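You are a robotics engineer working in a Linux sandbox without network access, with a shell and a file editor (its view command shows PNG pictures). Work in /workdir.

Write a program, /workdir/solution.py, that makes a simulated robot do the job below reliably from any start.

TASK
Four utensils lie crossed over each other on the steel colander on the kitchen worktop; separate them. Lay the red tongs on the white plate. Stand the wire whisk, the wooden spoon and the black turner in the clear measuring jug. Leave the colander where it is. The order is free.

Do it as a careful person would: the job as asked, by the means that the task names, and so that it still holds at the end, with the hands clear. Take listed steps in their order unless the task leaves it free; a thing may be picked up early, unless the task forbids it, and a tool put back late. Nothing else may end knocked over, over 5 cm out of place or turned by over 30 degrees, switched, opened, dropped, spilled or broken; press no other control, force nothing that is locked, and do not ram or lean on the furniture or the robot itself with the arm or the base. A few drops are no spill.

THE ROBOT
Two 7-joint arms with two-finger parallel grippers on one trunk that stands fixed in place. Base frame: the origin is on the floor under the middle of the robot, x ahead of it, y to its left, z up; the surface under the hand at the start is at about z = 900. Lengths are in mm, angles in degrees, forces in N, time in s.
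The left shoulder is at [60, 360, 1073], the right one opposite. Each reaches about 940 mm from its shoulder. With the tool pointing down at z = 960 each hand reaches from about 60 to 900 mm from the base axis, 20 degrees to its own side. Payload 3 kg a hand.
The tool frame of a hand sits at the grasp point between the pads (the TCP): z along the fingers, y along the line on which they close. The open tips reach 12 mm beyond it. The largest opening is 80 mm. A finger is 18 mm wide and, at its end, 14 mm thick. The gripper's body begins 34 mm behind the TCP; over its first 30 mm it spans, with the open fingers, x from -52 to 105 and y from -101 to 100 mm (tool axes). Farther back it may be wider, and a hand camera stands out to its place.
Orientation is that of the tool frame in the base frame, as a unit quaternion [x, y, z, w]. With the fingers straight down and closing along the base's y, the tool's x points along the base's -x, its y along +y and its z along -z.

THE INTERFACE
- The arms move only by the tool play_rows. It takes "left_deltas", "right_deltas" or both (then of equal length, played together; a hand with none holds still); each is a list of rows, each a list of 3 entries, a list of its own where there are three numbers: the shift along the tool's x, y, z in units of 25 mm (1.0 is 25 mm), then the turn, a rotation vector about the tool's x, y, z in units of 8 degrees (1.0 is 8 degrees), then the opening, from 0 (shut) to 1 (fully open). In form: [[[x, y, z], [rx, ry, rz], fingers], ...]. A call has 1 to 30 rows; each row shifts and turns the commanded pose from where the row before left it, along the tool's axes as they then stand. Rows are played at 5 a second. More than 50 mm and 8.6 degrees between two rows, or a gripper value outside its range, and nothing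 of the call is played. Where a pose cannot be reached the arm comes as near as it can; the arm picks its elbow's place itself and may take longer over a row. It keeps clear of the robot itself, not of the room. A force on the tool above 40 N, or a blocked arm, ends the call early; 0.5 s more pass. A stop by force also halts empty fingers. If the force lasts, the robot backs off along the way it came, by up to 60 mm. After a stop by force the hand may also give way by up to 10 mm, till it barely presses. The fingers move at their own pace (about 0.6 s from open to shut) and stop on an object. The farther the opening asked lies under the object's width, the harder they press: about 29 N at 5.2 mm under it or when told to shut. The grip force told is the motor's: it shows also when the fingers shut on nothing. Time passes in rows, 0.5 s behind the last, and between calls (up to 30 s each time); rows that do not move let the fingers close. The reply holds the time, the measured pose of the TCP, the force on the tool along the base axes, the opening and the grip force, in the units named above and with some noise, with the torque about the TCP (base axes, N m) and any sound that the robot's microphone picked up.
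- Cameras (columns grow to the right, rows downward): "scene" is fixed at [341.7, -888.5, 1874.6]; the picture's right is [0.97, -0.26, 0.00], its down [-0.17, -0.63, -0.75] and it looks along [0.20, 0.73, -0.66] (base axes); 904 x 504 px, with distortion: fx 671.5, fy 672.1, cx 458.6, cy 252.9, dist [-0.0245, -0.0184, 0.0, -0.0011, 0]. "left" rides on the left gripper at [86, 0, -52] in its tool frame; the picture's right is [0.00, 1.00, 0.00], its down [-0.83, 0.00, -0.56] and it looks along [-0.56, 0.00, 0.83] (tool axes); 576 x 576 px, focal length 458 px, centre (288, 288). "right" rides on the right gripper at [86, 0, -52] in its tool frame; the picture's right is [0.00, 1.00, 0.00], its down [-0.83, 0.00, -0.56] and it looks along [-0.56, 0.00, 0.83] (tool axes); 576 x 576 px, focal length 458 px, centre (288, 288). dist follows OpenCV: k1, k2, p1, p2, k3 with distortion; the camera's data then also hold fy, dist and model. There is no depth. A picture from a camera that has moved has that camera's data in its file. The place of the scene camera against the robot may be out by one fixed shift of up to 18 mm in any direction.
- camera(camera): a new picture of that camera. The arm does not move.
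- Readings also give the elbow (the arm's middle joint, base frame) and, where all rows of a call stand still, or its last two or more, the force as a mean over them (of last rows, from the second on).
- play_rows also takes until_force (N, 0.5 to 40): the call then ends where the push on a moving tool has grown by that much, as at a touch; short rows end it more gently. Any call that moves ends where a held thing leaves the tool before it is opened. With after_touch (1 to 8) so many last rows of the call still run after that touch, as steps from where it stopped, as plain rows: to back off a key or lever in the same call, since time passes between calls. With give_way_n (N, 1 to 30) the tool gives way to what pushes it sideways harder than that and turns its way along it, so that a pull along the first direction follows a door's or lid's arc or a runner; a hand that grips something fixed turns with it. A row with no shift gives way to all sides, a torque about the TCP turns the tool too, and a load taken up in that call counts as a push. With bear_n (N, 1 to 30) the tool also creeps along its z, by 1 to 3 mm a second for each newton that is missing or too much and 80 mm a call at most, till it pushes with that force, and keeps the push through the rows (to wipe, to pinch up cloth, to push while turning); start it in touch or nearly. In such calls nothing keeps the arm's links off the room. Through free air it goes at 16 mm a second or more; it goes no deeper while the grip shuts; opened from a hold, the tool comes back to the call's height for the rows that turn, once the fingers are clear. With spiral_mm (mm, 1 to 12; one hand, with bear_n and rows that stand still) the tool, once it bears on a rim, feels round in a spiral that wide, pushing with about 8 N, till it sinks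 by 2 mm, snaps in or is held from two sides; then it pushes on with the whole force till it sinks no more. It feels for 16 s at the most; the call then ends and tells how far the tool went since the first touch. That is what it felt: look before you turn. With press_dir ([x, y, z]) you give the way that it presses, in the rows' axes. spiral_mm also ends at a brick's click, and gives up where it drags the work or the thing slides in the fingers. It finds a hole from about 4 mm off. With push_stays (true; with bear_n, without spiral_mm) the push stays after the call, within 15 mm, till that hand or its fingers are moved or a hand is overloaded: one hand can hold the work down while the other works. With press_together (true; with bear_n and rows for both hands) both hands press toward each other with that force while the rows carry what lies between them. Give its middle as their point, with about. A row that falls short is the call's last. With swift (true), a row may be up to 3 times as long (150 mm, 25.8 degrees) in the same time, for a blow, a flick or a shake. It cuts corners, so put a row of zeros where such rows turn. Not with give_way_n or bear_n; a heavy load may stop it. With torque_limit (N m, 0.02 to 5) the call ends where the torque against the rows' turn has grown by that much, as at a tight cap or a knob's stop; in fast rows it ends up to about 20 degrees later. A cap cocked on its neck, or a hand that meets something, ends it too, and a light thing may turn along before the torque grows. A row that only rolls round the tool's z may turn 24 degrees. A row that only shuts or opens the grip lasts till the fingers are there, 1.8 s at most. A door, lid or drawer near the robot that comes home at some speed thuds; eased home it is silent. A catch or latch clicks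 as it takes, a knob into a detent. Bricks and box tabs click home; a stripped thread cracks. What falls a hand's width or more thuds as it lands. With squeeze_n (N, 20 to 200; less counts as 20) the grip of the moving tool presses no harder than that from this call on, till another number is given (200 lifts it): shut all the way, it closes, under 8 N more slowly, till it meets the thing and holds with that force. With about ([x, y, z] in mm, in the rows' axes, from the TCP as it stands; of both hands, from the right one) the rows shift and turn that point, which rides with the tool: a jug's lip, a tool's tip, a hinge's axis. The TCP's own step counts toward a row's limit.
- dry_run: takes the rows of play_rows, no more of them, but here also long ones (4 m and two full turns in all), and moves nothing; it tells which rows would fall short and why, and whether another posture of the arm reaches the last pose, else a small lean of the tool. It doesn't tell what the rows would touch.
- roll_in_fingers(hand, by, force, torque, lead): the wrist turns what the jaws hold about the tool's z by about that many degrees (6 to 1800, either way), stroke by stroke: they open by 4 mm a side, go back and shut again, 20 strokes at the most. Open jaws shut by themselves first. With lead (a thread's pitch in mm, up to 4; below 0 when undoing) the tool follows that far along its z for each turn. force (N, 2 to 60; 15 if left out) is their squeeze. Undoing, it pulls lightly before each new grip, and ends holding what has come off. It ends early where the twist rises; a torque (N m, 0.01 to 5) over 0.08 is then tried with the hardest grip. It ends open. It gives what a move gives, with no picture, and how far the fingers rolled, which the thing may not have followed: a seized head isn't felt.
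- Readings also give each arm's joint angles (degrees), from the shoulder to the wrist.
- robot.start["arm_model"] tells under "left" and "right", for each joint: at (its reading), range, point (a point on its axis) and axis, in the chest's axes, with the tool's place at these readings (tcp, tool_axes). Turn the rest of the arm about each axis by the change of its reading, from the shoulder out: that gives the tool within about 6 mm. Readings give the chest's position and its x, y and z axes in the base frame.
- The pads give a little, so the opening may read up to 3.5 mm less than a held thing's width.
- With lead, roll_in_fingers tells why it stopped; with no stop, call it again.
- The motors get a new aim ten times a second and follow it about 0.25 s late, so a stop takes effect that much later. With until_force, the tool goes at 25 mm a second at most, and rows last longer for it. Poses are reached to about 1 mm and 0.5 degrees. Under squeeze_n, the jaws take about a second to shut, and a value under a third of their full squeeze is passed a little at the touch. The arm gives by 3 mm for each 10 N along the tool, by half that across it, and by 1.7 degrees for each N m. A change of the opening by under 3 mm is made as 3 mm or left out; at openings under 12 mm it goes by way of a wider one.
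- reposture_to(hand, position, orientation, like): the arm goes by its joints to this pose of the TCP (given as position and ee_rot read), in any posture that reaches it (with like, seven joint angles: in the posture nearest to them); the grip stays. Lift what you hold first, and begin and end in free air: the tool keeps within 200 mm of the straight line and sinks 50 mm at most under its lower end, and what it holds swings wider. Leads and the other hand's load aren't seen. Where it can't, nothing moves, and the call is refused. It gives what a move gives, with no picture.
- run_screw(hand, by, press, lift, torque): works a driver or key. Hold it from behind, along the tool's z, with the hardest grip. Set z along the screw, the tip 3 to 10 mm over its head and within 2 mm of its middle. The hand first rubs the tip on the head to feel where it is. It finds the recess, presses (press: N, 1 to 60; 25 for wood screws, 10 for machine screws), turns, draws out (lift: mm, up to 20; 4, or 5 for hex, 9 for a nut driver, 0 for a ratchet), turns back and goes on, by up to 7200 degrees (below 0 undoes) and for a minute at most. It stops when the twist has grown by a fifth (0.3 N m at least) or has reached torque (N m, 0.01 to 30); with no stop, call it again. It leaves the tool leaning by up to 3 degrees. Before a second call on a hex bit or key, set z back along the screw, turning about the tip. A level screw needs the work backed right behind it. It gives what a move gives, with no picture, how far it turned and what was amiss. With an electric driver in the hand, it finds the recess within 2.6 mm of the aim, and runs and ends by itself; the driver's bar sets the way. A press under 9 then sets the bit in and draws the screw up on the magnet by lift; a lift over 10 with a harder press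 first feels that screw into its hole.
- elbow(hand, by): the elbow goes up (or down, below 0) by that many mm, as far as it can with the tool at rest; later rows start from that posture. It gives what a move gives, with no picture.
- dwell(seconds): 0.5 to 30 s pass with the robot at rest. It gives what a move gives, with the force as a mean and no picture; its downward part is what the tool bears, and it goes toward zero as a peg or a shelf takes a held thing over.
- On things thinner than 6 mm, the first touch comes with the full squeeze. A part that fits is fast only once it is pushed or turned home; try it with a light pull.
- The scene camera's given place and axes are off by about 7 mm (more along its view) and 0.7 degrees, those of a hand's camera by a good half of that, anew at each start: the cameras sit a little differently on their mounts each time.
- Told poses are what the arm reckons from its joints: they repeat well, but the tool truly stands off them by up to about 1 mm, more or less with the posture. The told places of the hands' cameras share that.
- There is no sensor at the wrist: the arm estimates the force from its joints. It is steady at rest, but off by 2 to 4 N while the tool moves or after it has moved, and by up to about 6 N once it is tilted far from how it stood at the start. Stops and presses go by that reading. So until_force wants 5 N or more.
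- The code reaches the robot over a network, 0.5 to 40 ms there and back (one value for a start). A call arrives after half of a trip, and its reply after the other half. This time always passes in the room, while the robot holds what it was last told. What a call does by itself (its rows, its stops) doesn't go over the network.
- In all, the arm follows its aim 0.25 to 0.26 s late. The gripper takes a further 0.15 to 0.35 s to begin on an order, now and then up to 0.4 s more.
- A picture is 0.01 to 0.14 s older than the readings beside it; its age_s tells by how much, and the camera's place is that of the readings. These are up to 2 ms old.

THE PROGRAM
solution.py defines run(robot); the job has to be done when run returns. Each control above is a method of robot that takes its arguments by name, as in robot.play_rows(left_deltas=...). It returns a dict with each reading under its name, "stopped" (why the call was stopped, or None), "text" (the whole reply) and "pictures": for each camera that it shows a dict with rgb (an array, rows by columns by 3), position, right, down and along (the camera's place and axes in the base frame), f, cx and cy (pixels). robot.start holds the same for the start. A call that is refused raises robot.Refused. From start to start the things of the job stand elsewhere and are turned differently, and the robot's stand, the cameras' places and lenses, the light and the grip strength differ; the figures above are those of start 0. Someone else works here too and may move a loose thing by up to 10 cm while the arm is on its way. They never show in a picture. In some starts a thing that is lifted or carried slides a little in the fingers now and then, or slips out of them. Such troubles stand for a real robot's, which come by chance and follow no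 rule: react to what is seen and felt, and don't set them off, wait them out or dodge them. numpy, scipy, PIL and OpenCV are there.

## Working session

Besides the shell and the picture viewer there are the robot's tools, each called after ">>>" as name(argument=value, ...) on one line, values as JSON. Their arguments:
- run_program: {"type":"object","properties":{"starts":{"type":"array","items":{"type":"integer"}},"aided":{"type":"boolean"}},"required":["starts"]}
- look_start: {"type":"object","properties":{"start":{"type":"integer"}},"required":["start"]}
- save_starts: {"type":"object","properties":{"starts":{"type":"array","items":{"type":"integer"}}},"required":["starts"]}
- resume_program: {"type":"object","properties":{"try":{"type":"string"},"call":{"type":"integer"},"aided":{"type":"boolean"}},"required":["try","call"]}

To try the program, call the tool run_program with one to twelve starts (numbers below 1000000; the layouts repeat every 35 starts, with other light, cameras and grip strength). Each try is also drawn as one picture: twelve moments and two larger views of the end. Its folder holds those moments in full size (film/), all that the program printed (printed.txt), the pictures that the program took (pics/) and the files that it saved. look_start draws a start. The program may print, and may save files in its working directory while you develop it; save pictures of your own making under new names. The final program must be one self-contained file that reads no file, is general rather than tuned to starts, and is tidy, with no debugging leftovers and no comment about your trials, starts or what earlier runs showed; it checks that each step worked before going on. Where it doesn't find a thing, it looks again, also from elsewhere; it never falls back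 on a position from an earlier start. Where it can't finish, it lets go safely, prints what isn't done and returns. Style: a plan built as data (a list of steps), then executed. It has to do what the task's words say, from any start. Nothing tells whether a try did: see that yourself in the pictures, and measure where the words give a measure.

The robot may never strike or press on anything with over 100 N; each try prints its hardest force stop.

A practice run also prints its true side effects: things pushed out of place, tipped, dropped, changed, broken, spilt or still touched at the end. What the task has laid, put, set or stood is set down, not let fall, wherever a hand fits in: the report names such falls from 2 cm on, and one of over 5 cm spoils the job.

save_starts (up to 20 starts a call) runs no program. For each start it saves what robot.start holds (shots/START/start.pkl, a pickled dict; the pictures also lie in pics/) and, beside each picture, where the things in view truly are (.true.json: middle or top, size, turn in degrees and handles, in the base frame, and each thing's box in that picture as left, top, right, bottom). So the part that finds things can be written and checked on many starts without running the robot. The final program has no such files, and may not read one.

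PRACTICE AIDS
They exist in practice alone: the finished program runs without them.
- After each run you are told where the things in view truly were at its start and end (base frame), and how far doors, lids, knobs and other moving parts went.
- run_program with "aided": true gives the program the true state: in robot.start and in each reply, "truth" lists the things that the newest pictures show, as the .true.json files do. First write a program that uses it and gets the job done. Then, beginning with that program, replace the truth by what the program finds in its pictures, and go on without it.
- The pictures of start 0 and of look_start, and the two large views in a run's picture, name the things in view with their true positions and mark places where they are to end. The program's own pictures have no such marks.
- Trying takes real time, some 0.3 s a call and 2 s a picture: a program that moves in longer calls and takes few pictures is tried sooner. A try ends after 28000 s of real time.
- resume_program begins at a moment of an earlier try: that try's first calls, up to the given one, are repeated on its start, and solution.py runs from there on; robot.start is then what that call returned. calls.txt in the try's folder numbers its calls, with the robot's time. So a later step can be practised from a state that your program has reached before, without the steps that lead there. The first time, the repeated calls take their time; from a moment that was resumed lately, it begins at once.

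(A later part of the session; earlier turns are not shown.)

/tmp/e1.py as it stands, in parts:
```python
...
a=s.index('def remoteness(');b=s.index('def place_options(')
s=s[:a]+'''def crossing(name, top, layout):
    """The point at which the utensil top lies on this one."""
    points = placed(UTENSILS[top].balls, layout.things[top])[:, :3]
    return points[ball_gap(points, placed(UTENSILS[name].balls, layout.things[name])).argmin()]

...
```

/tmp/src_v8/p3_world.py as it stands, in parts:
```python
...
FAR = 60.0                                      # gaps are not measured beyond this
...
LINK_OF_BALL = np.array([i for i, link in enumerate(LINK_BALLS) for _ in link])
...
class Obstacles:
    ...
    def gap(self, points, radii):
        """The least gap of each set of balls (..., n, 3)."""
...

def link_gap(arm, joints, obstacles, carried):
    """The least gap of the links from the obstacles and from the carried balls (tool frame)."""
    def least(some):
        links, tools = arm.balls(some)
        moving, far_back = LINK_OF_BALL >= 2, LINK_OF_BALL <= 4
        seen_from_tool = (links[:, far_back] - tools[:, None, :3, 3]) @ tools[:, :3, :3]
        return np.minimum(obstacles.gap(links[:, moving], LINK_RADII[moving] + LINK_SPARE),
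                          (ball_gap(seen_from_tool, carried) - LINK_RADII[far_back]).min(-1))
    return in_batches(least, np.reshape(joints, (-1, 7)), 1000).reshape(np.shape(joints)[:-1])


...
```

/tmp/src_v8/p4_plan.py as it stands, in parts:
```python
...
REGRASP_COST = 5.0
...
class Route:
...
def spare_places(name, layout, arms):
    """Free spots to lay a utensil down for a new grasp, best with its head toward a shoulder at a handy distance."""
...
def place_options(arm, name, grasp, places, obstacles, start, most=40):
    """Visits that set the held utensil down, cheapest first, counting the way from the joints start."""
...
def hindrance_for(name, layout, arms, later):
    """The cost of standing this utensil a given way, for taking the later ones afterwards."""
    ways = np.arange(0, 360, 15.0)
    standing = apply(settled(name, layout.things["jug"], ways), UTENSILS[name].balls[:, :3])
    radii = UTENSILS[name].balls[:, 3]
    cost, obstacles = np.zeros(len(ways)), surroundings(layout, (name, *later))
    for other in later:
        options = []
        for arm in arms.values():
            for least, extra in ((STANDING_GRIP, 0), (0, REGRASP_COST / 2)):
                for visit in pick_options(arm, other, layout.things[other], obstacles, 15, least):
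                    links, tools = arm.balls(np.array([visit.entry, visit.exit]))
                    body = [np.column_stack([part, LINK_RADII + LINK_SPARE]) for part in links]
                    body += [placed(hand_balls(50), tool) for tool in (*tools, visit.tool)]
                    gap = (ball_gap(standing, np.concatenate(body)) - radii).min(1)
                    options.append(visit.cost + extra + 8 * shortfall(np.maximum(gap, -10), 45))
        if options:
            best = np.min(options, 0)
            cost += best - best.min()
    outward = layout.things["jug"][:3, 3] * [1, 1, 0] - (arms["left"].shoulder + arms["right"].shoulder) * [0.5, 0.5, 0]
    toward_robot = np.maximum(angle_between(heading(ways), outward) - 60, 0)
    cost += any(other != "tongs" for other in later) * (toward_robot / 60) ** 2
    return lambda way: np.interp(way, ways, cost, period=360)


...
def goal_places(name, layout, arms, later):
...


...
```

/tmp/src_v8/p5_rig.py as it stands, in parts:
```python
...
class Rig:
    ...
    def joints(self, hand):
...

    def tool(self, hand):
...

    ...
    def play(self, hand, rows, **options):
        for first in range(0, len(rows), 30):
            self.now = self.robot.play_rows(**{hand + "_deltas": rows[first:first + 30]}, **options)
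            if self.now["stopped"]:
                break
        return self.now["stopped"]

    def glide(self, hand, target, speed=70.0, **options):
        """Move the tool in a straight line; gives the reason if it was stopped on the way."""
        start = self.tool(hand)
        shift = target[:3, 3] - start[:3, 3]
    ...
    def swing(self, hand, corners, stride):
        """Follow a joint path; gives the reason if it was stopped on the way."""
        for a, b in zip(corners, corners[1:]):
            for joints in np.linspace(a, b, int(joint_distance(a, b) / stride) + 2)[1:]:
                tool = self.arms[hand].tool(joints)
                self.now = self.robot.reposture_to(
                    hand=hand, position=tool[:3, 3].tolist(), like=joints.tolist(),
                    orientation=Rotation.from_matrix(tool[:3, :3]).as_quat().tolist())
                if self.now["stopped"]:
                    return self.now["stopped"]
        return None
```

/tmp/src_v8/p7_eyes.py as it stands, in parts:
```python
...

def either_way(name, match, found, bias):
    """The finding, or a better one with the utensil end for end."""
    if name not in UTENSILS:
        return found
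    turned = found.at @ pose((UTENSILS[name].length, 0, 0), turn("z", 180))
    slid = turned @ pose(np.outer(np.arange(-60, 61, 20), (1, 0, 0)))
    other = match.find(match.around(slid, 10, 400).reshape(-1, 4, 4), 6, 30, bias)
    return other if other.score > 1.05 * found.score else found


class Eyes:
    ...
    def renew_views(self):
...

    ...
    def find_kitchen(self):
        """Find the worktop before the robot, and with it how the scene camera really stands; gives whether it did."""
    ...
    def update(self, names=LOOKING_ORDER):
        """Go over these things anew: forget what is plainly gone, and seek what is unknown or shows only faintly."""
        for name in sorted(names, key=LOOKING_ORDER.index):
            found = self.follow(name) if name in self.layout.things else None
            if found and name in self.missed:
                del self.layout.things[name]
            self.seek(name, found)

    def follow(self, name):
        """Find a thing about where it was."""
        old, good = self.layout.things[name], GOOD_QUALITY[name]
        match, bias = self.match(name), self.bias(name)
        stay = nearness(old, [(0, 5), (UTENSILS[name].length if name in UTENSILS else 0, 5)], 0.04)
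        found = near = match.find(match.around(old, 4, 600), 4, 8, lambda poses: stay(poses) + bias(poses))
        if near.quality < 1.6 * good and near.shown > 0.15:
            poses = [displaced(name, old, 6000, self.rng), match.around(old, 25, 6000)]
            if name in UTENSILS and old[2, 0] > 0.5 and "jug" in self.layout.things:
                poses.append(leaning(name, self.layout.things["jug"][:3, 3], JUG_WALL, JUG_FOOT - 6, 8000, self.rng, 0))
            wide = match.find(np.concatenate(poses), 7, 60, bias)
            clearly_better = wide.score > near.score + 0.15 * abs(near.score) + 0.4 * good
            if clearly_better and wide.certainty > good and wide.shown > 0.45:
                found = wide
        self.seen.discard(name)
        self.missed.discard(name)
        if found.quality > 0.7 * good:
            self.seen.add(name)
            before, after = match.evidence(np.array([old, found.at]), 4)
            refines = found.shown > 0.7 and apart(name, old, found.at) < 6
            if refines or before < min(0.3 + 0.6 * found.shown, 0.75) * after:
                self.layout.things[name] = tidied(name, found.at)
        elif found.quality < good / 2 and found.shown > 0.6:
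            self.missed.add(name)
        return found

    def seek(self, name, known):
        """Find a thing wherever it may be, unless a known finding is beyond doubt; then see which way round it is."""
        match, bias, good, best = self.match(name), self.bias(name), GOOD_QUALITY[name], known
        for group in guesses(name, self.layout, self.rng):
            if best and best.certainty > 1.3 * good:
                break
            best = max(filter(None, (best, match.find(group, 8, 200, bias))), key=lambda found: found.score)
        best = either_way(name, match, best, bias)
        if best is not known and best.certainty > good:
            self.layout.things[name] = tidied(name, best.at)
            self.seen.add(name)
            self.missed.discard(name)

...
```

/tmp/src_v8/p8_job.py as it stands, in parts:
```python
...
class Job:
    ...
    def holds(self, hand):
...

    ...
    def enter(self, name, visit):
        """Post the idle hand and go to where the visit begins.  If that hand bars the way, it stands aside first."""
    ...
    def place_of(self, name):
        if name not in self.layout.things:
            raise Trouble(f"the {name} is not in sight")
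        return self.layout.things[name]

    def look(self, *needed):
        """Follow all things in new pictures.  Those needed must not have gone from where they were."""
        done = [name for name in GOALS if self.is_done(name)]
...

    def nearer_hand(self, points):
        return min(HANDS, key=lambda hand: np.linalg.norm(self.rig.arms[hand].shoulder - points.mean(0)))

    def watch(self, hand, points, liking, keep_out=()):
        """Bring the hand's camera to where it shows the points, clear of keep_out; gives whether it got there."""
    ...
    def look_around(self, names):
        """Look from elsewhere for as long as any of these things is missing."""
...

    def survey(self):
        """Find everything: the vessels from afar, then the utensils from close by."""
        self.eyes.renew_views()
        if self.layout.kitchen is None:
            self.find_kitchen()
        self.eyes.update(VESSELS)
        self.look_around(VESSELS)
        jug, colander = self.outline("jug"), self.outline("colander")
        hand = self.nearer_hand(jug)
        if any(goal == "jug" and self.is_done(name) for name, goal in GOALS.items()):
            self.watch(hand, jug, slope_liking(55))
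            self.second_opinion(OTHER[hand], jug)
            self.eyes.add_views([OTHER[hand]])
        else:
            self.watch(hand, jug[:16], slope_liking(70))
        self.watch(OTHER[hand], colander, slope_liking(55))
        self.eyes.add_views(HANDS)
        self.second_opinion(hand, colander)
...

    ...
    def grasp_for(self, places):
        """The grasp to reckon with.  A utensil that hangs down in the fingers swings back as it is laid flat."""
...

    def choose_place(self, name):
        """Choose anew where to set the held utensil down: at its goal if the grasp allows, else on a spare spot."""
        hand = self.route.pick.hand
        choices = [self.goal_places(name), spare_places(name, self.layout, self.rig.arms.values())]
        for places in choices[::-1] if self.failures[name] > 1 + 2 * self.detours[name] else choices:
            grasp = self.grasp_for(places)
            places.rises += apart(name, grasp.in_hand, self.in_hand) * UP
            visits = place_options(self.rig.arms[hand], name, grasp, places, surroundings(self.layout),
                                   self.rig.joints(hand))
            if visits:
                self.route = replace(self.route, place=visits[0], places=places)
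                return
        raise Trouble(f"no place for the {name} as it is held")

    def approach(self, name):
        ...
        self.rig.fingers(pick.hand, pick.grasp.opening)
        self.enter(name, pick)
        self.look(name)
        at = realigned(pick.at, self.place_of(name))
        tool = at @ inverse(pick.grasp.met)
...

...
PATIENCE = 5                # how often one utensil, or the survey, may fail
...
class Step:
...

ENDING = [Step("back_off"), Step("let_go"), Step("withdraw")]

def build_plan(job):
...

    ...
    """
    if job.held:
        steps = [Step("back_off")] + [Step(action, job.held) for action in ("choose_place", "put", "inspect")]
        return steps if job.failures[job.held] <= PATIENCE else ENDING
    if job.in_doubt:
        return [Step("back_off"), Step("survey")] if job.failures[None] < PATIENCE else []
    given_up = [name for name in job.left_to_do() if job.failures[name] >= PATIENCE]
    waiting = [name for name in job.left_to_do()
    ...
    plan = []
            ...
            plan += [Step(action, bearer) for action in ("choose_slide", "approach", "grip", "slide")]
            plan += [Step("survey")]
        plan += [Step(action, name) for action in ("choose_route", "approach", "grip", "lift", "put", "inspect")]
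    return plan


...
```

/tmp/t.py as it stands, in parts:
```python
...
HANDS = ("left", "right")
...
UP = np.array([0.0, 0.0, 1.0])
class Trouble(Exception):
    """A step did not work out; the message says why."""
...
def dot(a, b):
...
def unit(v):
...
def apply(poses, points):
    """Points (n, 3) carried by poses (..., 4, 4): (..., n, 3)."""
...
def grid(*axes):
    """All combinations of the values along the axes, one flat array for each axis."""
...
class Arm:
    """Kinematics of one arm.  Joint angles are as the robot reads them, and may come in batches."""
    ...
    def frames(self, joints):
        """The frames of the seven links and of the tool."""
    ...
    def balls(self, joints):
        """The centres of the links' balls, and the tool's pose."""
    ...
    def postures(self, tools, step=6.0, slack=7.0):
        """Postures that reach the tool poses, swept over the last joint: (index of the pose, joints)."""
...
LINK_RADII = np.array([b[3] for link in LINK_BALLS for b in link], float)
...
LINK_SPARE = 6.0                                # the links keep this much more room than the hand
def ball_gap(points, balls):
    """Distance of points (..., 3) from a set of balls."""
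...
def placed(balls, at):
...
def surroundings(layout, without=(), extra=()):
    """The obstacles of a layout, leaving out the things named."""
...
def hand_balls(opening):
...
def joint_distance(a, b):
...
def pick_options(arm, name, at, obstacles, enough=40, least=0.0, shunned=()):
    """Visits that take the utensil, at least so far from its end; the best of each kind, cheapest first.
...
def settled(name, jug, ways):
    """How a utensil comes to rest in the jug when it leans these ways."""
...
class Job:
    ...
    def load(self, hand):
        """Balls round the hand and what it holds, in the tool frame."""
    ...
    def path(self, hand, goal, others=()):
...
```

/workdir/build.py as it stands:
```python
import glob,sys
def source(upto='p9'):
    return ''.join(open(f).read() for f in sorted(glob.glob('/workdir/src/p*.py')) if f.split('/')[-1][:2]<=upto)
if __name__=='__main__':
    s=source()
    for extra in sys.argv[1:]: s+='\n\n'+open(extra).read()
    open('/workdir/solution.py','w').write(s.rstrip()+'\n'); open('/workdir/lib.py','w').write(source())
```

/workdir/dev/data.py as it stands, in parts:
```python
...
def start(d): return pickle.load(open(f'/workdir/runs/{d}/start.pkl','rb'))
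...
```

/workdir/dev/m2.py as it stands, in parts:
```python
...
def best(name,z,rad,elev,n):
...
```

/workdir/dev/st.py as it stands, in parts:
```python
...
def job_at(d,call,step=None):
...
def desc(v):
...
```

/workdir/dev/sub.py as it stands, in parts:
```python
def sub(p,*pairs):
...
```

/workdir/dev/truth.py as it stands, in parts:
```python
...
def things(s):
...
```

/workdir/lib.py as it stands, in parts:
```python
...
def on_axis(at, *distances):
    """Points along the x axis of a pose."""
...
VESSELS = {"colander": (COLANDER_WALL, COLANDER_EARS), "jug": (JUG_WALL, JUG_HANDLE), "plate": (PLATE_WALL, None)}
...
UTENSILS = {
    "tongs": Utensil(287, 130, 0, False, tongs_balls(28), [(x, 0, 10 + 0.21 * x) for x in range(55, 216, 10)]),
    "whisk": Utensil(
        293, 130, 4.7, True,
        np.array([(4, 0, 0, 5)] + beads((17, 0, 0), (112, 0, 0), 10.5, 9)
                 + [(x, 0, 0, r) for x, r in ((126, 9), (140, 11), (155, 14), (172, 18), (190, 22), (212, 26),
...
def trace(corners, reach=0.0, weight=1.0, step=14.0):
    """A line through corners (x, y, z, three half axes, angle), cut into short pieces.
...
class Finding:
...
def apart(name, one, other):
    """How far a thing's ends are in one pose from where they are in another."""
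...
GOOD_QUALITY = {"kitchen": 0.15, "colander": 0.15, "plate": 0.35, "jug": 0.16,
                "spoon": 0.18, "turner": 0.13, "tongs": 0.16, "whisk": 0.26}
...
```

```bash
cd /workdir && cat > dev/x4.py <<'E'
import sys,glob;sys.path.insert(0,'/workdir/dev')
from st import *
np.set_printoptions(precision=0)
R=pickle.load(open('runs/024_start92/rows.pkl','rb'))
arms={h:Arm(h,start('022_start92')) for h in HANDS}
d=np.array([joint_distance(r[2],r[3]) for r in R]);print(len(d),np.percentile(d,[10,50,75,90,95,99]))
print('left',max(x for x,r in zip(d,R) if r[0]=='left'))
for i in np.argsort(-d)[:28]:
    h,q0,l,q,s=R[i];a=arms[h];F=a.frames(l);G=a.frames(q)
    print(i,h[0],'%.0f'%d[i],l,q-l,'el',F[3,:3,3]-a.shoulder,G[3,:3,3]-F[3,:3,3],'wr',F[5,:3,3]-a.shoulder)
E
python3 dev/x4.py
```

```text
250 [ 1.  3.  4. 10. 24. 32.]
left 26.788865442430353
72 r 66 [ 112.  -82.  -39.  116.  -58.   94. -147.] [-47.  36.   1.   5.  47. -28. -33.] el [ 163. -262.  107.] [-195.   74.  158.] wr [335. -50. 389.]
66 r 45 [ 100.  -85.  -30.  142.  -73.   86. -138.] [-36.  18.   5.   3.  26. -30. -15.] el [  97. -296.   99.] [-176.   45.   94.] wr [195.   0. 337.]
102 r 33 [-84.  76. 115. 121. -38.  53.   1.] [-12. -23.  -1.   2.  34.  -9. -22.] el [ 108. -288.  110.] [-56.  51. 108.] wr [424. -88. 229.]
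55 r 31 [  96.  -73.  -17.  131.  -52.   80. -184.] [-27.   6.   5.   3.  20. -16. -15.] el [  53. -274.  169.] [-128.   27.   30.] wr [122.  13. 428.]
65 r 30 [ 103.  -84.  -57.  119.  -60.   79. -144.] [-14.  22.  -5.   3.  22. -17. -13.] el [ 136. -287.   76.] [-68.  24. 106.] wr [414. -87. 267.]
34 r 30 [ 118.  -82.  -74.   99.  -45.   53. -169.] [ -5.  22. -11.   3.  31. -10. -17.] el [ 214. -238.   67.] [-32.  20.  96.] wr [551. -68. 174.]
35 r 29 [ 108.  -82.  -65.  104.  -48.   77. -139.] [ -9.  22. -10.   2.  25. -12. -14.] el [ 167. -269.   78.] [-47.  23.  99.] wr [ 494. -124.  241.]
50 r 27 [ 103.  -52.  -56.  103.  -45.   78. -135.] [-17.  17.   2.   2.  21. -10. -12.] el [ 115. -201.  231.] [-60.  52.  55.] wr [402.   8. 399.]
247 r 27 [ -50.   63.  124.  100.  -77.   96. -161.] [-14. -18.  -6.   2.  19. -17.  -6.] el [ 220. -154.  186.] [-70.  12.  67.] wr [409. 125. 389.]
62 l 27 [ 102.    1.  -61.  106.  -46.   32. -154.] [-21.  -1.  21.  -0.  -1.   0.   0.] el [ 61. -61. 315.] [2. 3. 0.] wr [ 360. -315.  283.]
47 r 26 [ 124.  -59.  -51.   85.  -47.   99. -163.] [-15.  16.  -7.   2.  20. -10. -11.] el [ 189. -167.  207.] [-63.  16.  53.] wr [419.  13. 470.]
45 r 25 [ 107.  -79.  -59.  107.  -35.   78. -135.] [-11.  19.  -6.   2.  21.  -8. -14.] el [ 158. -267.  101.] [-53.  20.  85.] wr [457. -97. 290.]
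54 r 25 [  95.  -67.  -41.  123.  -46.   73. -147.] [-18.  12.   3.   2.  18. -11. -13.] el [  76. -262.  179.] [-77.  35.  55.] wr [296.  -7. 380.]
46 r 23 [ 112.  -70.  -58.   98.  -34.   92. -141.] [-11.  17.  -7.   1.  18.  -7. -12.] el [ 171. -235.  148.] [-52.  22.  69.] wr [463. -71. 353.]
185 r 21 [-41.  76. 135. 127. -83. 132.  26.] [-13. -13.  -1.   1.   9. -15.  -3.] el [ 260. -147.  132.] [-61. -27.  60.] wr [257. 187. 339.]
87 r 20 [  31.    2.   21.  123.  -74.  106. -134.] [ 15.  -0. -15.  -0.   1.  -0.  -0.] el [ 61.  71. 313.] [-2.  2. -0.] wr [280. 358. 158.]
73 r 19 [ 117.  -81.  -54.   92.  -47.   97. -158.] [-9. 13. -9.  2. 14. -9. -8.] el [ 200. -240.   95.] [-40.  -1.  56.] wr [ 493. -125.  330.]
44 r 18 [ 111.  -81.  -67.  101.  -34.   78. -149.] [ -5.  14.  -7.   1.  16.  -6. -10.] el [ 179. -261.   80.] [-28.   9.  63.] wr [ 513. -118.  230.]
101 r 16 [-66.  77. 105. 103. -44.  45. -70.] [ -3. -12.  -5.   2.  17.  -7. -10.] el [ 195. -246.   91.] [-20.  11.  53.] wr [532. -68. 186.]
59 r 16 [ 127.  -75.  -80.  102.  -53.   32. -163.] [ -2.  11.  -5.   2.  19.  -7. -11.] el [ 245. -193.   95.] [-18.   9.  49.] wr [543.  54. 163.]
43 r 15 [ 113.  -81.  -71.   97.  -31.   79. -156.] [-4. 11. -6.  1. 13. -5. -8.] el [ 191. -254.   76.] [-21.   6.  51.] wr [ 538. -127.  208.]
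231 l 13 [  83.   -2.  -49.   76.    9.   62. -155.] [-11.   0.  10.  -0.   1.   0.  -1.] el [ 67. -34. 318.] [-1. -2. -0.] wr [ 360. -224.  498.]
225 r 12 [ -74.   70.  116.  108.  -48.   74. -139.] [-5. -9. -3.  1. 10. -6. -6.] el [ 149. -253.  143.] [-23.  12.  38.] wr [461. -67. 292.]
64 r 12 [ 120.  -79.  -72.  103.  -65.   57. -149.] [-3.  9. -5.  1. 10. -7. -3.] el [ 221. -225.   86.] [-16.   3.  39.] wr [530. -13. 203.]
130 r 11 [ -53.   -5.   59.   94.  -72.  132. -172.] [ 9.  1. -8. -0. -1.  1.  0.] el [ 66.  31. 318.] [ 1. -5.  0.] wr [448.  79. 392.]
246 r 10 [ -55.   67.  113.   99.  -82.   84. -149.] [-3. -7. -4.  1.  7. -7. -1.] el [ 220. -185.  155.] [-20.   5.  30.] wr [493.  54. 304.]
181 r 10 [ -49.   54.  112.   97.   -6.   98. -170.] [-4. -8. -3. -0.  7. -0. -6.] el [ 213. -127.  213.] [-26.  10.  28.] wr [446. 156. 353.]
14 l 10 [  55.    4.  -23.   83.    5.   74. -164.] [-8. -0.  8.  0. -1. -0.  1.] el [ 84. -63. 309.] [1. 2. 0.] wr [ 405. -265.  411.]
```

```bash
cd /workdir && cat > dev/x4.py <<'E'
import sys,glob;sys.path.insert(0,'/workdir/dev')
from st import *
np.set_printoptions(precision=0)
R=pickle.load(open('runs/024_start92/rows.pkl','rb'))
arms={h:Arm(h,start('022_start92')) for h in HANDS}
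def sw(a,q):
    F=a.frames(q);w=unit(F[5,:3,3]-a.shoulder);e=F[3,:3,3]-a.shoulder;up=unit(UP-w*w[2]);side=np.cross(w,up)*(1 if a.hand=='right' else -1)
    return np.degrees(np.arctan2(e@side,e@up))
rows=[]
for h,q0,l,q,s in R:
    a=arms[h];F=a.frames(l);G=a.frames(q)
    rows.append((sw(a,l),sw(a,q),np.linalg.norm(G[3,:3,3]-F[3,:3,3]),h[0],sw(a,q0),F[3,:3,3]-a.shoulder,G[3,:3,3]-a.shoulder))
rows.sort(key=lambda r:r[0])
S=np.array([r[:3] for r in rows])
for lo in range(-110,110,10):
    m=(S[:,0]>=lo)&(S[:,0]<lo+10)
    if m.any(): print(lo,m.sum(),'dsw',np.round([(S[m,1]-S[m,0]).min(),np.median(S[m,1]-S[m,0]),(S[m,1]-S[m,0]).max()]),'elbow max',S[m,2].max().round())
for r in rows:
    if r[0]>45: print('%.0f %.0f %.0f %s from %.0f'%r[:5],*r[5:])
E
python3 dev/x4.py
```

```text
-40 1 dsw [-0. -0. -0.] elbow max 1.0
-30 7 dsw [-1.  1.  2.] elbow max 8.0
-20 20 dsw [-1.  0.  3.] elbow max 9.0
-10 39 dsw [-1.  0.  2.] elbow max 6.0
0 22 dsw [-2. -0.  1.] elbow max 8.0
10 12 dsw [-3. -1.  3.] elbow max 9.0
20 9 dsw [-3. -1.  4.] elbow max 12.0
30 22 dsw [-5.  1.  3.] elbow max 20.0
40 14 dsw [-4.  0.  2.] elbow max 6.0
50 23 dsw [-5. -0.  4.] elbow max 22.0
60 17 dsw [-25.  -1.   3.] elbow max 96.0
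70 21 dsw [-22.  -1.   4.] elbow max 101.0
80 31 dsw [-33.  -4.   1.] elbow max 134.0
90 10 dsw [-43. -24.  -8.] elbow max 205.0
100 2 dsw [-62. -41. -19.] elbow max 262.0
45 45 1 r from 56 [142. -97. 277.] [143. -97. 277.]
45 45 2 r from 56 [ 193. -150.  217.] [ 195. -150.  215.]
48 46 4 r from 43 [156. -15. 287.] [153. -15. 288.]
49 48 2 r from 55 [149. -25. 289.] [148. -24. 290.]
49 50 6 r from 39 [  81. -203.  243.] [  85. -206.  239.]
50 50 2 r from 53 [ 237. -135.  180.] [ 237. -136.  179.]
52 53 6 r from 40 [ 164. -182.  216.] [ 165. -186.  211.]
52 54 7 r from 45 [ 122. -187.  239.] [ 124. -191.  234.]
52 53 7 r from 50 [ 214. -155.  192.] [ 216. -159.  187.]
52 48 22 r from 56 [  20. -295.  138.] [  -1. -294.  142.]
52 51 6 r from 42 [ 228. -153.  177.] [ 226. -150.  182.]
53 49 10 r from 55 [ 132. -227.  194.] [ 133. -221.  201.]
54 53 4 r from 46 [180. -64. 265.] [177. -64. 267.]
54 49 7 r from 38 [171. 102. 259.] [165. 101. 263.]
54 55 5 r from 73 [ 108. -201.  233.] [ 110. -204.  230.]
54 56 4 r from 33 [154. -68. 280.] [157. -68. 278.]
54 55 3 r from 60 [154. -68. 280.] [157. -67. 279.]
55 56 2 r from 71 [ 189. -180.  197.] [ 190. -180.  195.]
55 55 1 r from 58 [ 204. -203.  155.] [ 203. -203.  156.]
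56 56 1 r from 66 [ 126. -180.  241.] [ 126. -180.  242.]
57 56 3 r from 32 [ 247. -120.  177.] [ 247. -117.  178.]
57 53 9 r from 49 [218.  30. 241.] [212.  31. 247.]
58 59 5 r from 50 [  57. -244.  209.] [  60. -246.  206.]
58 56 10 r from 54 [ -72. -262.  182.] [ -80. -257.  185.]
58 62 15 r from 67 [ 109. -208.  227.] [ 113. -217.  216.]
59 61 7 r from 54 [ 142. -209.  207.] [ 144. -213.  201.]
59 56 17 r from 56 [ -37. -283.  159.] [ -52. -278.  164.]
60 58 5 r from 72 [ 267. -153.  109.] [ 267. -151.  113.]
60 59 2 r from 53 [ 191. -118.  237.] [ 189. -118.  239.]
60 57 9 r from 42 [  65. -149.  283.] [  60. -144.  287.]
60 60 2 r from 64 [ 174. -104.  256.] [ 173. -105.  257.]
61 59 1 r from 58 [  82. -190.  253.] [  83. -189.  253.]
61 62 2 r from 57 [  37. -173.  275.] [  38. -174.  274.]
62 58 7 r from 49 [ 101. -241.  195.] [ 102. -237.  200.]
62 60 6 r from 58 [ 212. -113.  222.] [ 208. -111.  226.]
62 64 5 r from 51 [ 252. -152.  141.] [ 253. -155.  136.]
64 67 8 r from 71 [ 153. -232.  172.] [ 155. -236.  165.]
64 66 6 r from 69 [ 248. -164.  136.] [ 249. -166.  131.]
64 65 4 r from 59 [  25. -279.  168.] [  28. -280.  165.]
66 64 6 r from 59 [ 187. -172.  205.] [ 184. -171.  209.]
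66 64 7 r from 71 [ 189. -140.  226.] [ 184. -141.  230.]
66 62 11 r from 53 [235. -67. 217.] [228. -65. 225.]
67 66 1 r from 76 [  77. -250.  195.] [  76. -250.  196.]
67 42 96 r from 69 [ 115. -201.  231.] [  55. -149.  285.]
68 69 4 r from 70 [ 190. -214.  157.] [ 191. -216.  154.]
68 58 39 r from 69 [ 213. -127.  213.] [ 187. -117.  241.]
70 71 2 r from 74 [ 219. -201.  135.] [ 219. -202.  133.]
70 68 11 r from 60 [ 227. -124.  199.] [ 220. -124.  207.]
71 70 3 r from 64 [ 274. -145.  103.] [ 273. -145.  106.]
71 74 8 r from 74 [ 274. -145.  103.] [ 275. -148.   95.]
71 71 1 r from 64 [ 169. -222.  169.] [ 170. -222.  169.]
72 74 10 r from 74 [ 230. -189.  134.] [ 233. -192.  126.]
72 69 12 r from 73 [ 239. -145.  169.] [ 234. -141.  179.]
72 73 1 r from 70 [ 260. -151.  127.] [ 260. -152.  126.]
73 69 13 r from 83 [ 150. -151.  247.] [ 140. -149.  255.]
74 72 5 r from 86 [ 173. -256.  107.] [ 173. -254.  111.]
74 73 3 r from 74 [ 102. -252.  180.] [ 101. -251.  183.]
74 71 13 r from 61 [ 198. -220.  137.] [ 195. -216.  149.]
74 74 1 r from 73 [  95. -262.  171.] [  95. -262.  170.]
74 72 10 r from 42 [  95. -262.  171.] [  90. -258.  179.]
74 74 3 r from 76 [ 175. -227.  156.] [ 173. -227.  158.]
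75 72 11 r from 62 [ 206. -168.  190.] [ 198. -167.  198.]
77 78 3 r from 66 [ 243. -191.  104.] [ 243. -194.  102.]
79 78 5 r from 56 [203. -95. 238.] [199. -97. 240.]
80 76 18 r from 58 [  12. -301.  127.] [   3. -294.  141.]
80 76 15 r from 88 [ 165. -239.  151.] [ 157. -235.  163.]
80 58 101 r from 72 [  76. -262.  179.] [  -1. -227.  235.]
80 74 18 r from 56 [ 236. -205.   95.] [ 232. -200.  112.]
80 77 16 r from 68 [ 245. -136.  168.] [ 234. -139.  180.]
81 80 3 r from 70 [ 279. -144.   91.] [ 278. -144.   93.]
81 81 1 r from 52 [  19. -275.  174.] [  19. -275.  175.]
82 77 17 r from 78 [ 218. -199.  140.] [ 210. -197.  155.]
82 81 4 r from 62 [  35. -254.  202.] [  33. -252.  205.]
82 72 36 r from 77 [ 220. -185.  155.] [ 200. -180.  185.]
83 78 16 r from 83 [ 230. -202.  114.] [ 224. -200.  129.]
83 70 53 r from 81 [ 245. -193.   95.] [ 228. -184.  145.]
83 56 98 r from 72 [ 220. -154.  186.] [ 150. -141.  253.]
83 74 39 r from 72 [ 131. -253.  159.] [ 109. -243.  190.]
83 79 13 r from 74 [ 251. -193.   81.] [ 248. -192.   93.]
84 81 15 r from 85 [ 203. -236.  100.] [ 196. -235.  113.]
84 83 6 r from 65 [ 119. -273.  134.] [ 116. -272.  138.]
84 73 46 r from 74 [ 149. -253.  143.] [ 125. -241.  182.]
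85 52 134 r from 58 [  53. -274.  169.] [ -76. -248.  199.]
85 85 0 r from 81 [ 117. -271.  141.] [ 117. -271.  141.]
86 58 132 r from 73 [ 108. -288.  110.] [  53. -237.  218.]
86 84 6 r from 79 [ 264. -180.   66.] [ 263. -180.   72.]
86 84 5 r from 86 [ 264. -180.   66.] [ 262. -181.   71.]
86 83 10 r from 84 [ 264. -180.   66.] [ 261. -181.   76.]
86 87 3 r from 71 [ 252. -200.   58.] [ 252. -200.   55.]
87 73 57 r from 84 [ 195. -246.   91.] [ 175. -235.  144.]
87 87 1 r from 87 [ 232. -216.   81.] [ 231. -216.   81.]
88 87 4 r from 78 [ 233. -216.   77.] [ 231. -216.   81.]
88 86 7 r from 87 [ 242. -205.   79.] [ 239. -205.   86.]
88 83 12 r from 63 [178. -96. 257.] [168. -98. 263.]
89 86 7 r from 81 [  37. -307.  106.] [  35. -304.  113.]
89 87 9 r from 83 [ 203. -236.   99.] [ 199. -236.  107.]
90 63 84 r from 68 [ 189. -167.  207.] [ 126. -152.  261.]
90 71 90 r from 77 [ 260. -147.  132.] [ 199. -174.  192.]
90 80 42 r from 80 [ 221. -225.   86.] [ 205. -222.  124.]
91 68 89 r from 72 [ 171. -235.  148.] [ 119. -213.  217.]
92 67 103 r from 87 [ 214. -238.   67.] [ 181. -218.  162.]
94 80 55 r from 87 [ 191. -254.   76.] [ 171. -248.  127.]
95 78 70 r from 80 [ 179. -261.   80.] [ 151. -252.  143.]
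96 72 102 r from 78 [ 158. -267.  101.] [ 104. -248.  186.]
97 54 205 r from 71 [  97. -296.   99.] [ -80. -251.  193.]
97 70 112 r from 67 [ 167. -269.   78.] [ 121. -247.  177.]
98 90 38 r from 36 [ 120. -282.  114.] [  86. -288.  129.]
99 71 128 r from 80 [ 136. -287.   76.] [  68. -263.  181.]
108 88 69 r from 47 [ 200. -240.   95.] [ 160. -241.  151.]
109 47 262 r from 90 [ 163. -262.  107.] [ -32. -188.  265.]
```

```bash
cd /workdir && cat >> dev/x4.py <<'E'
print('----')
out=[]
for h,q0,l,q,s in R:
    a=arms[h];F=a.frames(l);G=a.frames(q);w=F[5,:3,3]-a.shoulder;e=F[3,:3,3]-a.shoulder
    fore=F[5,:3,3]-F[3,:3,3];foreG=G[5,:3,3]-G[3,:3,3]
    if sw(a,l)>55: out.append((np.linalg.norm(G[3,:3,3]-F[3,:3,3]),sw(a,l),np.degrees(np.arcsin(unit(w)[2])),fore[2],foreG[2],np.degrees(np.arctan2(w[1],w[0]))))
out=np.array(out)
import matplotlib;matplotlib.use('Agg');import matplotlib.pyplot as P
f,A=P.subplots(1,2,figsize=(11,4))
for ax,k in zip(A,(2,3)): ax.scatter(out[:,1],out[:,k],c=np.minimum(out[:,0],60),cmap='jet');ax.grid()
P.savefig('v/a.png')
E
python3 dev/x4.py | sed -n '/----/,$p'
```

```text
----Traceback (most recent call last):
  File "/workdir/dev/x4.py", line 27, in <module>
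    import matplotlib;matplotlib.use('Agg');import matplotlib.pyplot as P
    ^^^^^^^^^^^^^^^^^
ModuleNotFoundError: No module named 'matplotlib'
```

```bash
cd /workdir && sed -i '/import matplotlib/,$d' dev/x4.py && cat >> dev/x4.py <<'E'
for lo in range(-100,450,50):
    m=(out[:,3]>=lo)&(out[:,3]<lo+50)
    print('fore rise',lo,' '.join('%.0f:%.0f%s'%(r[1],r[0],'*'*int(r[0]>25)) for r in out[m][np.argsort(out[m][:,1])]))
E
python3 dev/x4.py | sed -n '/----/,$p'
```

```text
----
fore rise -100 
fore rise -50 55:2 60:5
fore rise 0 55:1 57:3 58:5 59:7 62:5 64:6 68:4 71:3 71:8 77:3 86:3
fore rise 50 56:1 58:15 64:8 64:4 66:6 67:1 70:2 71:1 72:10 72:12 72:1 74:5 74:13 74:3 80:18 81:3 83:16 83:53* 83:13 84:15 86:10 86:5 86:6 87:57* 87:1 88:4 88:7
fore rise 100 58:10 60:2 62:6 68:39* 70:11 74:3 74:1 74:10 75:11 80:18 80:15 82:17 82:36* 84:46* 86:132* 89:7 89:9 90:42* 92:103* 94:55*
fore rise 150 57:9 59:17 60:2 62:7 66:7 66:11 67:96* 80:16 83:39* 84:6 85:0 95:70* 96:102* 97:112* 99:128*
fore rise 200 61:2 73:13 80:101* 81:1 82:4 83:98* 90:90* 91:89* 97:205* 108:69*
fore rise 250 60:9 61:1 79:5 85:134* 90:84* 98:38* 109:262*
fore rise 300 88:12
fore rise 350 
fore rise 400 
```

```bash
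cd /workdir && cat > dev/worth.py <<'E'
# worth.py RUNPREFIX... : gain in worth of far findings over the near one, for right and wrong jumps
import sys,glob,pickle;sys.path.insert(0,'/workdir')
from lib import *
def e(n,at,tr):
    if n in VESSELS: return np.linalg.norm((at-tr)[:2,3])
    L=UTENSILS[n].length;o={'tongs':6,'whisk':4}.get(n,0)
    return np.linalg.norm(on_axis(at,0,L)-on_axis(tr,o,L+o),axis=1).max()
rows=defaultdict(list)
for p in sys.argv[1:]:
  for f in sorted(glob.glob(f'/workdir/runs/{p}*/trace.pkl')):
    for i,E in enumerate(pickle.load(open(f,'rb'))['events']):
        if E['method'] not in('follow_all','update'): continue
        for n,F in E['found'].items():
            if n not in E['before'] or n not in E['truth'] or n==E['held'] or len(F)<2: continue
            g=GOOD_QUALITY[n];F=[Finding(*x) for x in F];near=F[0];w=lambda f:(f.score-g*f.shown)/g
            for k,far in enumerate(F[1:]):
                if apart(n,near.at,far.at)<25 or far.certainty<=g or far.score<=near.score: continue
                a,b=e(n,near.at,E['truth'][n]),e(n,far.at,E['truth'][n])
                kind='right' if b<a-12 and b<45 else 'wrong' if b>a+12 else 'same'
                rows[n,kind].append((w(far)-w(near),f"{f.split('/')[3][1:3]}:{f.split('/')[3][9:]}:{i}({a:.0f}>{b:.0f})"))
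for (n,kind),R in sorted(rows.items()):
    R.sort(reverse=kind!='right')
    if kind!='same': print(n,kind,len(R),' '.join('%.1f %s'%r for r in R[:9]))
E
python3 dev/worth.py 012 013 014 015 016 020 022
```

```text
jug right 2 2.5 20:68:3(44>3) 3.3 22:57:34(198>2)
jug wrong 3 0.7 22:57:9(116>150) 0.2 22:57:5(0>127) 0.0 22:92:55(1>276)
spoon right 28 2.8 16:66:41(31>6) 2.9 13:27:64(34>5) 3.6 16:60:38(30>5) 3.7 13:34:68(59>3) 3.7 13:1:34(79>4) 3.8 12:1:31(96>4) 3.9 20:109:37(71>3) 4.1 20:76:36(43>3) 4.1 12:7:34(49>3)
spoon wrong 18 14.0 12:12:19(150>339) 14.0 12:12:19(150>339) 5.8 12:14:61(387>400) 5.0 12:16:28(125>300) 4.7 22:92:56(5>521) 4.7 12:14:49(112>385) 4.4 22:92:56(5>492) 4.1 12:15:30(42>300) 2.9 12:11:28(44>300)
tongs right 7 0.9 12:12:19(24>11) 1.7 12:1:34(26>14) 1.8 12:11:25(64>33) 1.9 12:1:34(26>7) 2.2 15:100:15(65>8) 4.2 20:109:26(43>22) 9.8 16:74:6(79>2)
tongs wrong 4 0.7 12:11:23(15>74) 0.7 12:12:17(9>32) 0.5 16:67:29(5>69) 0.2 12:1:20(13>36)
turner right 40 2.1 13:18:50(80>22) 2.3 12:1:31(84>15) 3.0 22:1003:53(29>15) 3.0 12:7:43(69>4) 3.6 16:58:49(63>17) 3.7 22:1003:52(80>29) 3.9 16:60:49(42>2) 4.0 22:57:60(78>3) 4.1 16:58:48(98>38)
turner wrong 3 6.6 12:16:37(124>350) 5.5 12:15:39(130>338) 2.7 12:11:37(57>341)
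whisk right 19 0.9 12:12:39(82>18) 1.0 12:12:53(33>19) 1.1 22:62:62(39>20) 1.4 16:66:32(152>18) 1.5 22:69:21(34>22) 1.6 22:57:81(57>17) 1.7 22:69:19(40>22) 2.2 16:74:43(101>24) 2.3 16:66:34(166>19)
whisk wrong 22 5.3 12:12:19(109>379) 5.3 12:12:19(109>377) 0.7 13:28:45(12>32) 0.4 16:66:46(21>46) 0.4 20:76:36(14>44) 0.4 20:76:33(14>47) 0.3 20:109:20(20>72) 0.3 20:109:15(20>71) 0.2 20:109:30(19>69)
```

```bash
cd /workdir && grep -Ho "\(ju\|co\|pl\)! e[0-9]*,[0-9-]* [^|]*" runs/01[3-9]*/log.txt runs/02*/log.txt | sed 's/runs.//;s/.log.txt//' | grep -v "022_start57\|022_start92"; echo; grep -ho "ju? e[0-9]*,[0-9-]* [^|]*" runs/016*/log.txt runs/020*/log.txt runs/022_start{1002,1003,72,62,69,107}/log.txt | tr '\n' ';' | cut -c1-1500
```

```text
016_start66:ju! e48,-4 q4/1.6>14/1.6

ju? e1,1 q0/0.0;ju? e1,1 q0/0.0;
```

```bash
cd /workdir && export OMP_NUM_THREADS=1 OPENBLAS_NUM_THREADS=1 && cat > dev/x4.py <<'E'
import sys;sys.path.insert(0,'/workdir/dev')
from st import *
np.set_printoptions(precision=0)
for c,st in ((102,'choose_place'),(225,'choose_route')):
  j=job_at('022_start1002',c,st);L=j.layout;arms=j.rig.arms
  print(on_axis(L.things['turner'],0,327).ravel())
  ways=np.arange(0,360,30.);standing=apply(settled('whisk',L.things['jug'],ways),UTENSILS['whisk'].balls[:,:3]);radii=UTENSILS['whisk'].balls[:,3]
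  O=surroundings(L,('whisk','spoon','turner'))
  for arm in arms.values():
    for visit in pick_options(arm,'turner',L.things['turner'],O,15,0):
        links,tools=arm.balls(np.array([visit.entry,visit.exit]))
        body=[np.column_stack([part,LINK_RADII+LINK_SPARE]) for part in links]+[placed(hand_balls(50),t) for t in (*tools,visit.tool)]
        print(desc(visit),(ball_gap(standing,np.concatenate(body))-radii).min(1))
print(on_axis(L.things['whisk'],0,293),on_axis(settled('whisk',L.things['jug'],90.),0,293))
E
python3 dev/x4.py
```

```text
[ 930.  152. 1032.  920. -175. 1034.]
r193p-40r30s28:5.9 [-34. -43. -17.   4. -24. -45. -45.   4.  51.  71.  42.   6.]
r203p-40r20s28:6.0 [-30.  -8.  24.  44.  29.  10. -18.  -9.  28.  64.  33.  -4.]
r173p-40r30s28:6.5 [-28. -51. -28.  11.   4. -16. -29.   0.  41.  79.  52.  16.]
r192p-10r40:7.0 [-28. -36. -48. -11.  12.  20.   7.   2.  21.  53.  40.   4.]
r192p-10r40:7.5 [-20. -32. -31.  -4.   8.   1.  -6.   3.  39.  74.  54.  18.]
[ 928.  153. 1034.  921. -174. 1035.]
l139p40r30s-28:7.8 [ 80.  31.   9.  -2.   5.  50. 100. 144. 171. 181. 164. 127.]
r201p-40r20s28:5.4 [-39. -17.  15.  47.  43.  25.   1.  -3.  25.  60.  30.  -9.]
r193p-40r20s28:5.9 [-33. -22.  12.  39.  25.   8. -16.  -5.  31.  67.  41.   2.]
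r173p-40r30s28:6.2 [-22. -56. -32.  11.  -5. -19. -28.   8.  49.  85.  59.  23.]
r182p-10r40:6.8 [-27. -41. -54. -19.   3.  13.   3.  -0.  24.  59.  48.  10.]
r182p-10r40:7.5 [-20. -40. -42. -16.   4.   2.  -3.   2.  35.  69.  56.  18.]
r173p-20r40:7.8 [-36. -44. -33.   3.  20.  13.  -1.  -5.  22.  57.  42.   2.]
r201p0r40:8.5 [ -8. -30. -41. -26.  -9.  -6.  -4.  10.  46.  80.  71.  35.]
r173p-20r40:8.7 [-44. -46. -43.  -4.  23.  22.   9.  -5.  13.  48.  33.  -8.]
[[ 619. -159.  906.]
 [ 588.  -39. 1172.]] [[ 601. -179.  907.]
 [ 601.  -16. 1150.]]
```

```bash
cd /workdir && cat > /tmp/e.py <<'E'
import sys; sys.path.insert(0,'dev')
from sub import sub
sub('src/p3_world.py',
('''def link_gap(arm, joints, obstacles, carried):
''','''def elbow_room(arm, links):
    """As a gap, how far the elbow is from lying on its side below the wrist: the robot won't go to such postures."""
    elbow, wrist = (links[:, np.argmax(LINK_OF_BALL == link)] - arm.shoulder for link in (3, 5))
    across = unit(np.cross(wrist, UP))
    roll = np.degrees(np.arctan2(np.abs(dot(elbow, across)), dot(elbow, np.cross(across, unit(wrist)))))
    return np.maximum(3 * (73 - roll), 0.75 * (104 - (wrist - elbow)[:, 2]))


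def link_gap(arm, joints, obstacles, carried):
'''),
('''        return np.minimum(obstacles.gap(links[:, moving], LINK_RADII[moving] + LINK_SPARE),
                          (ball_gap(seen_from_tool, carried) - LINK_RADII[far_back]).min(-1))
''','''        return np.min([obstacles.gap(links[:, moving], LINK_RADII[moving] + LINK_SPARE), elbow_room(arm, links),
                       (ball_gap(seen_from_tool, carried) - LINK_RADII[far_back]).min(-1)], 0)
'''))
sub('src/p5_rig.py',
('''                tool = self.arms[hand].tool(joints)
''','''                elbow, tool = self.arms[hand].frames(joints)[[3, 7]]
'''),
('''                    return self.now["stopped"]
        return None
''','''                    return self.now["stopped"]
                if np.linalg.norm(self.now[hand + "_elbow"] - elbow[:3, 3]) > 45:
                    return "its elbow went another way than planned"
        return None
'''))
sub('src/p4_plan.py',
('''    """The cost of standing this utensil a given way, for taking the later ones afterwards."""
''','''    """The cost of standing this utensil a given way, for taking the later ones afterwards.

    It may come to rest some way off that bearing, and steeper than foreseen.
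    """
'''),
('''    radii = UTENSILS[name].balls[:, 3]
    cost, obstacles''','''    radii = UTENSILS[name].balls @ (0.07, 0, 0, 1)
    cost, obstacles'''),
('''            best = np.min(options, 0)
''','''            best = np.mean([np.roll(np.min(options, 0), step) for step in range(-2, 3)], 0)
'''))
sub('src/p7_eyes.py',
('''def either_way(name, match, found, bias):''','''def outweighs(name, new, old):
    """Whether the views speak so clearly for a new finding that a thing is taken to have left its old place."""
    return new.score - old.score > GOOD_QUALITY[name] * (1 + new.shown - old.shown)


def either_way(name, match, found, bias):'''),
('''            self.seek(name, found)

    def follow(''','''            if name not in self.layout.things:
                self.seek(name, None)
            elif found.shown > 0.6:
                self.seek(name, found)

    def follow('''),
('''            clearly_better = wide.score > near.score + 0.15 * abs(near.score) + 0.4 * good
            if clearly_better and wide.certainty > good and wide.shown > 0.45:
''','''            if outweighs(name, wide, near) and wide.certainty > good and wide.shown > 0.45:
'''),
('''        if best is not known and best.certainty > good:
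''','''        if best.certainty > good and (not known or outweighs(name, best, known)):
'''))
sub('src/p8_job.py',
('''    def nearer_hand(self, points):
        return min(HANDS, key=lambda hand: np.linalg.norm(self.rig.arms[hand].shoulder - points.mean(0)))
''','''    def nearer_hand(self, points):
        free = [hand for hand in HANDS if not self.holds(hand)]
        return min(free, key=lambda hand: np.linalg.norm(self.rig.arms[hand].shoulder - points.mean(0)))
'''),
('''    def survey(self):
        """Find everything: the vessels from afar, then the utensils from close by."""
        self.eyes.renew_views()
        if self.layout.kitchen is None:
            self.find_kitchen()
        self.eyes.update(VESSELS)
        self.look_around(VESSELS)
        jug, colander''','''    def find_vessels(self):
        self.eyes.renew_views()
        if self.layout.kitchen is None:
            self.find_kitchen()
        self.eyes.update(VESSELS)
        self.look_around(VESSELS)

    def survey(self):
        """Find everything from close by."""
        jug, colander'''),
('''        hand = self.route.pick.hand
        choices = [self.goal_places(name), spare_places(name, self.layout, self.rig.arms.values())]
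        for places in choices[::-1] if self.failures[name] > 1 + 2 * self.detours[name] else choices:
            grasp = self.grasp_for(places)
            places.rises += apart(name, grasp.in_hand, self.in_hand) * UP
            visits = place_options(self.rig.arms[hand], name, grasp, places, surroundings(self.layout),
                                   self.rig.joints(hand))
            if visits:
                self.route = replace(self.route, place=visits[0], places=places)
                return
        raise Trouble(f"no place for the {name} as it is held")
''','''        hand, goal, routes = self.route.pick.hand, self.goal_places(name), []
        detour = goal.cost.min(initial=FAR) + REGRASP_COST * (1.5 + 2 * self.detours[name])
        if self.failures[name] > 1 + 2 * self.detours[name]:
            detour = -FAR
        for places, extra in ((goal, 0), (spare_places(name, self.layout, self.rig.arms.values()), detour)):
            grasp = self.grasp_for(places)
            places.rises += apart(name, grasp.in_hand, self.in_hand) * UP
            routes += [Route(self.route.pick, visit, places, visit.cost + extra) for visit in place_options(
                self.rig.arms[hand], name, grasp, places, surroundings(self.layout), self.rig.joints(hand))]
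        if not routes:
            raise Trouble(f"no place for the {name} as it is held")
        self.route = min(routes, key=lambda route: route.cost)
'''),
('''        self.enter(name, pick)
        self.look(name)
''','''        self.enter(name, pick)
        self.look(name, *VESSELS)
'''),
('''    if job.held:
        steps = [Step("back_off")] + [Step(action, job.held) for action in ("choose_place", "put", "inspect")]
        return steps if job.failures[job.held] <= PATIENCE else ENDING
    if job.in_doubt:
        return [Step("back_off"), Step("survey")] if job.failures[None] < PATIENCE else []
''','''    if job.held:
        steps = FRESH_START + [Step(action, job.held) for action in ("choose_place", "put", "inspect")]
        return steps if job.failures[job.held] + job.failures[None] <= PATIENCE else ENDING
    if job.in_doubt:
        return FRESH_START + [Step("survey")] if job.failures[None] < PATIENCE else []
'''),
('''ENDING = [''','''FRESH_START = [Step("back_off"), Step("find_vessels")]
ENDING = ['''),
('''            plan += [Step("survey")]
''','''            plan += FRESH_START + [Step("survey")]
'''))
E
python3 /tmp/e.py && grep -n "min(initial=0)" src/*.py
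```

```text
src/p4_plan.py:411:        found += [replace(route, cost=route.cost + REGRASP_COST + goal.cost.min(initial=0))
```

```bash
cd /workdir && python3 build.py && wc -l src/*.py solution.py && cp -r src /tmp/src_v9 && ls dev && ls -d runs/* 2>/dev/null | tail -5; ls
```

```text
    97 src/p0_head.py
   126 src/p1_arm.py
    83 src/p2_things.py
   224 src/p3_world.py
   460 src/p4_plan.py
    71 src/p5_rig.py
   255 src/p6_views.py
   377 src/p7_eyes.py
   529 src/p8_job.py
  2222 solution.py
  4444 total
aided.py
brief.py
cal.py
cam.py
cases.py
colours.py
data.py
early.py
ends.py
ev.py
falsepos.py
feas.py
inhand.py
jumps.py
kin.py
lg.py
linkov.py
look0.py
m1.py
m2.py
ov.py
ov0.py
padfit.py
refmount.py
refmounts.pkl
replay.py
shapefit.py
spy.py
st.py
sub.py
summ.py
tilt.py
truth.py
worth.py
x2.py
x3.py
x4.py
runs/022_start69
runs/022_start72
runs/022_start92
runs/023_start92
runs/024_start92
__pycache__
build.py
dev
digest.py
lib.py
mont.py
o1.txt
o2.txt
pics
runs
shots
showlooks.py
solution.py
src
start0
t1.py
t2.py
t3.py
t4.py
t5.py
t6.py
tab.py
tab2.py
v
```

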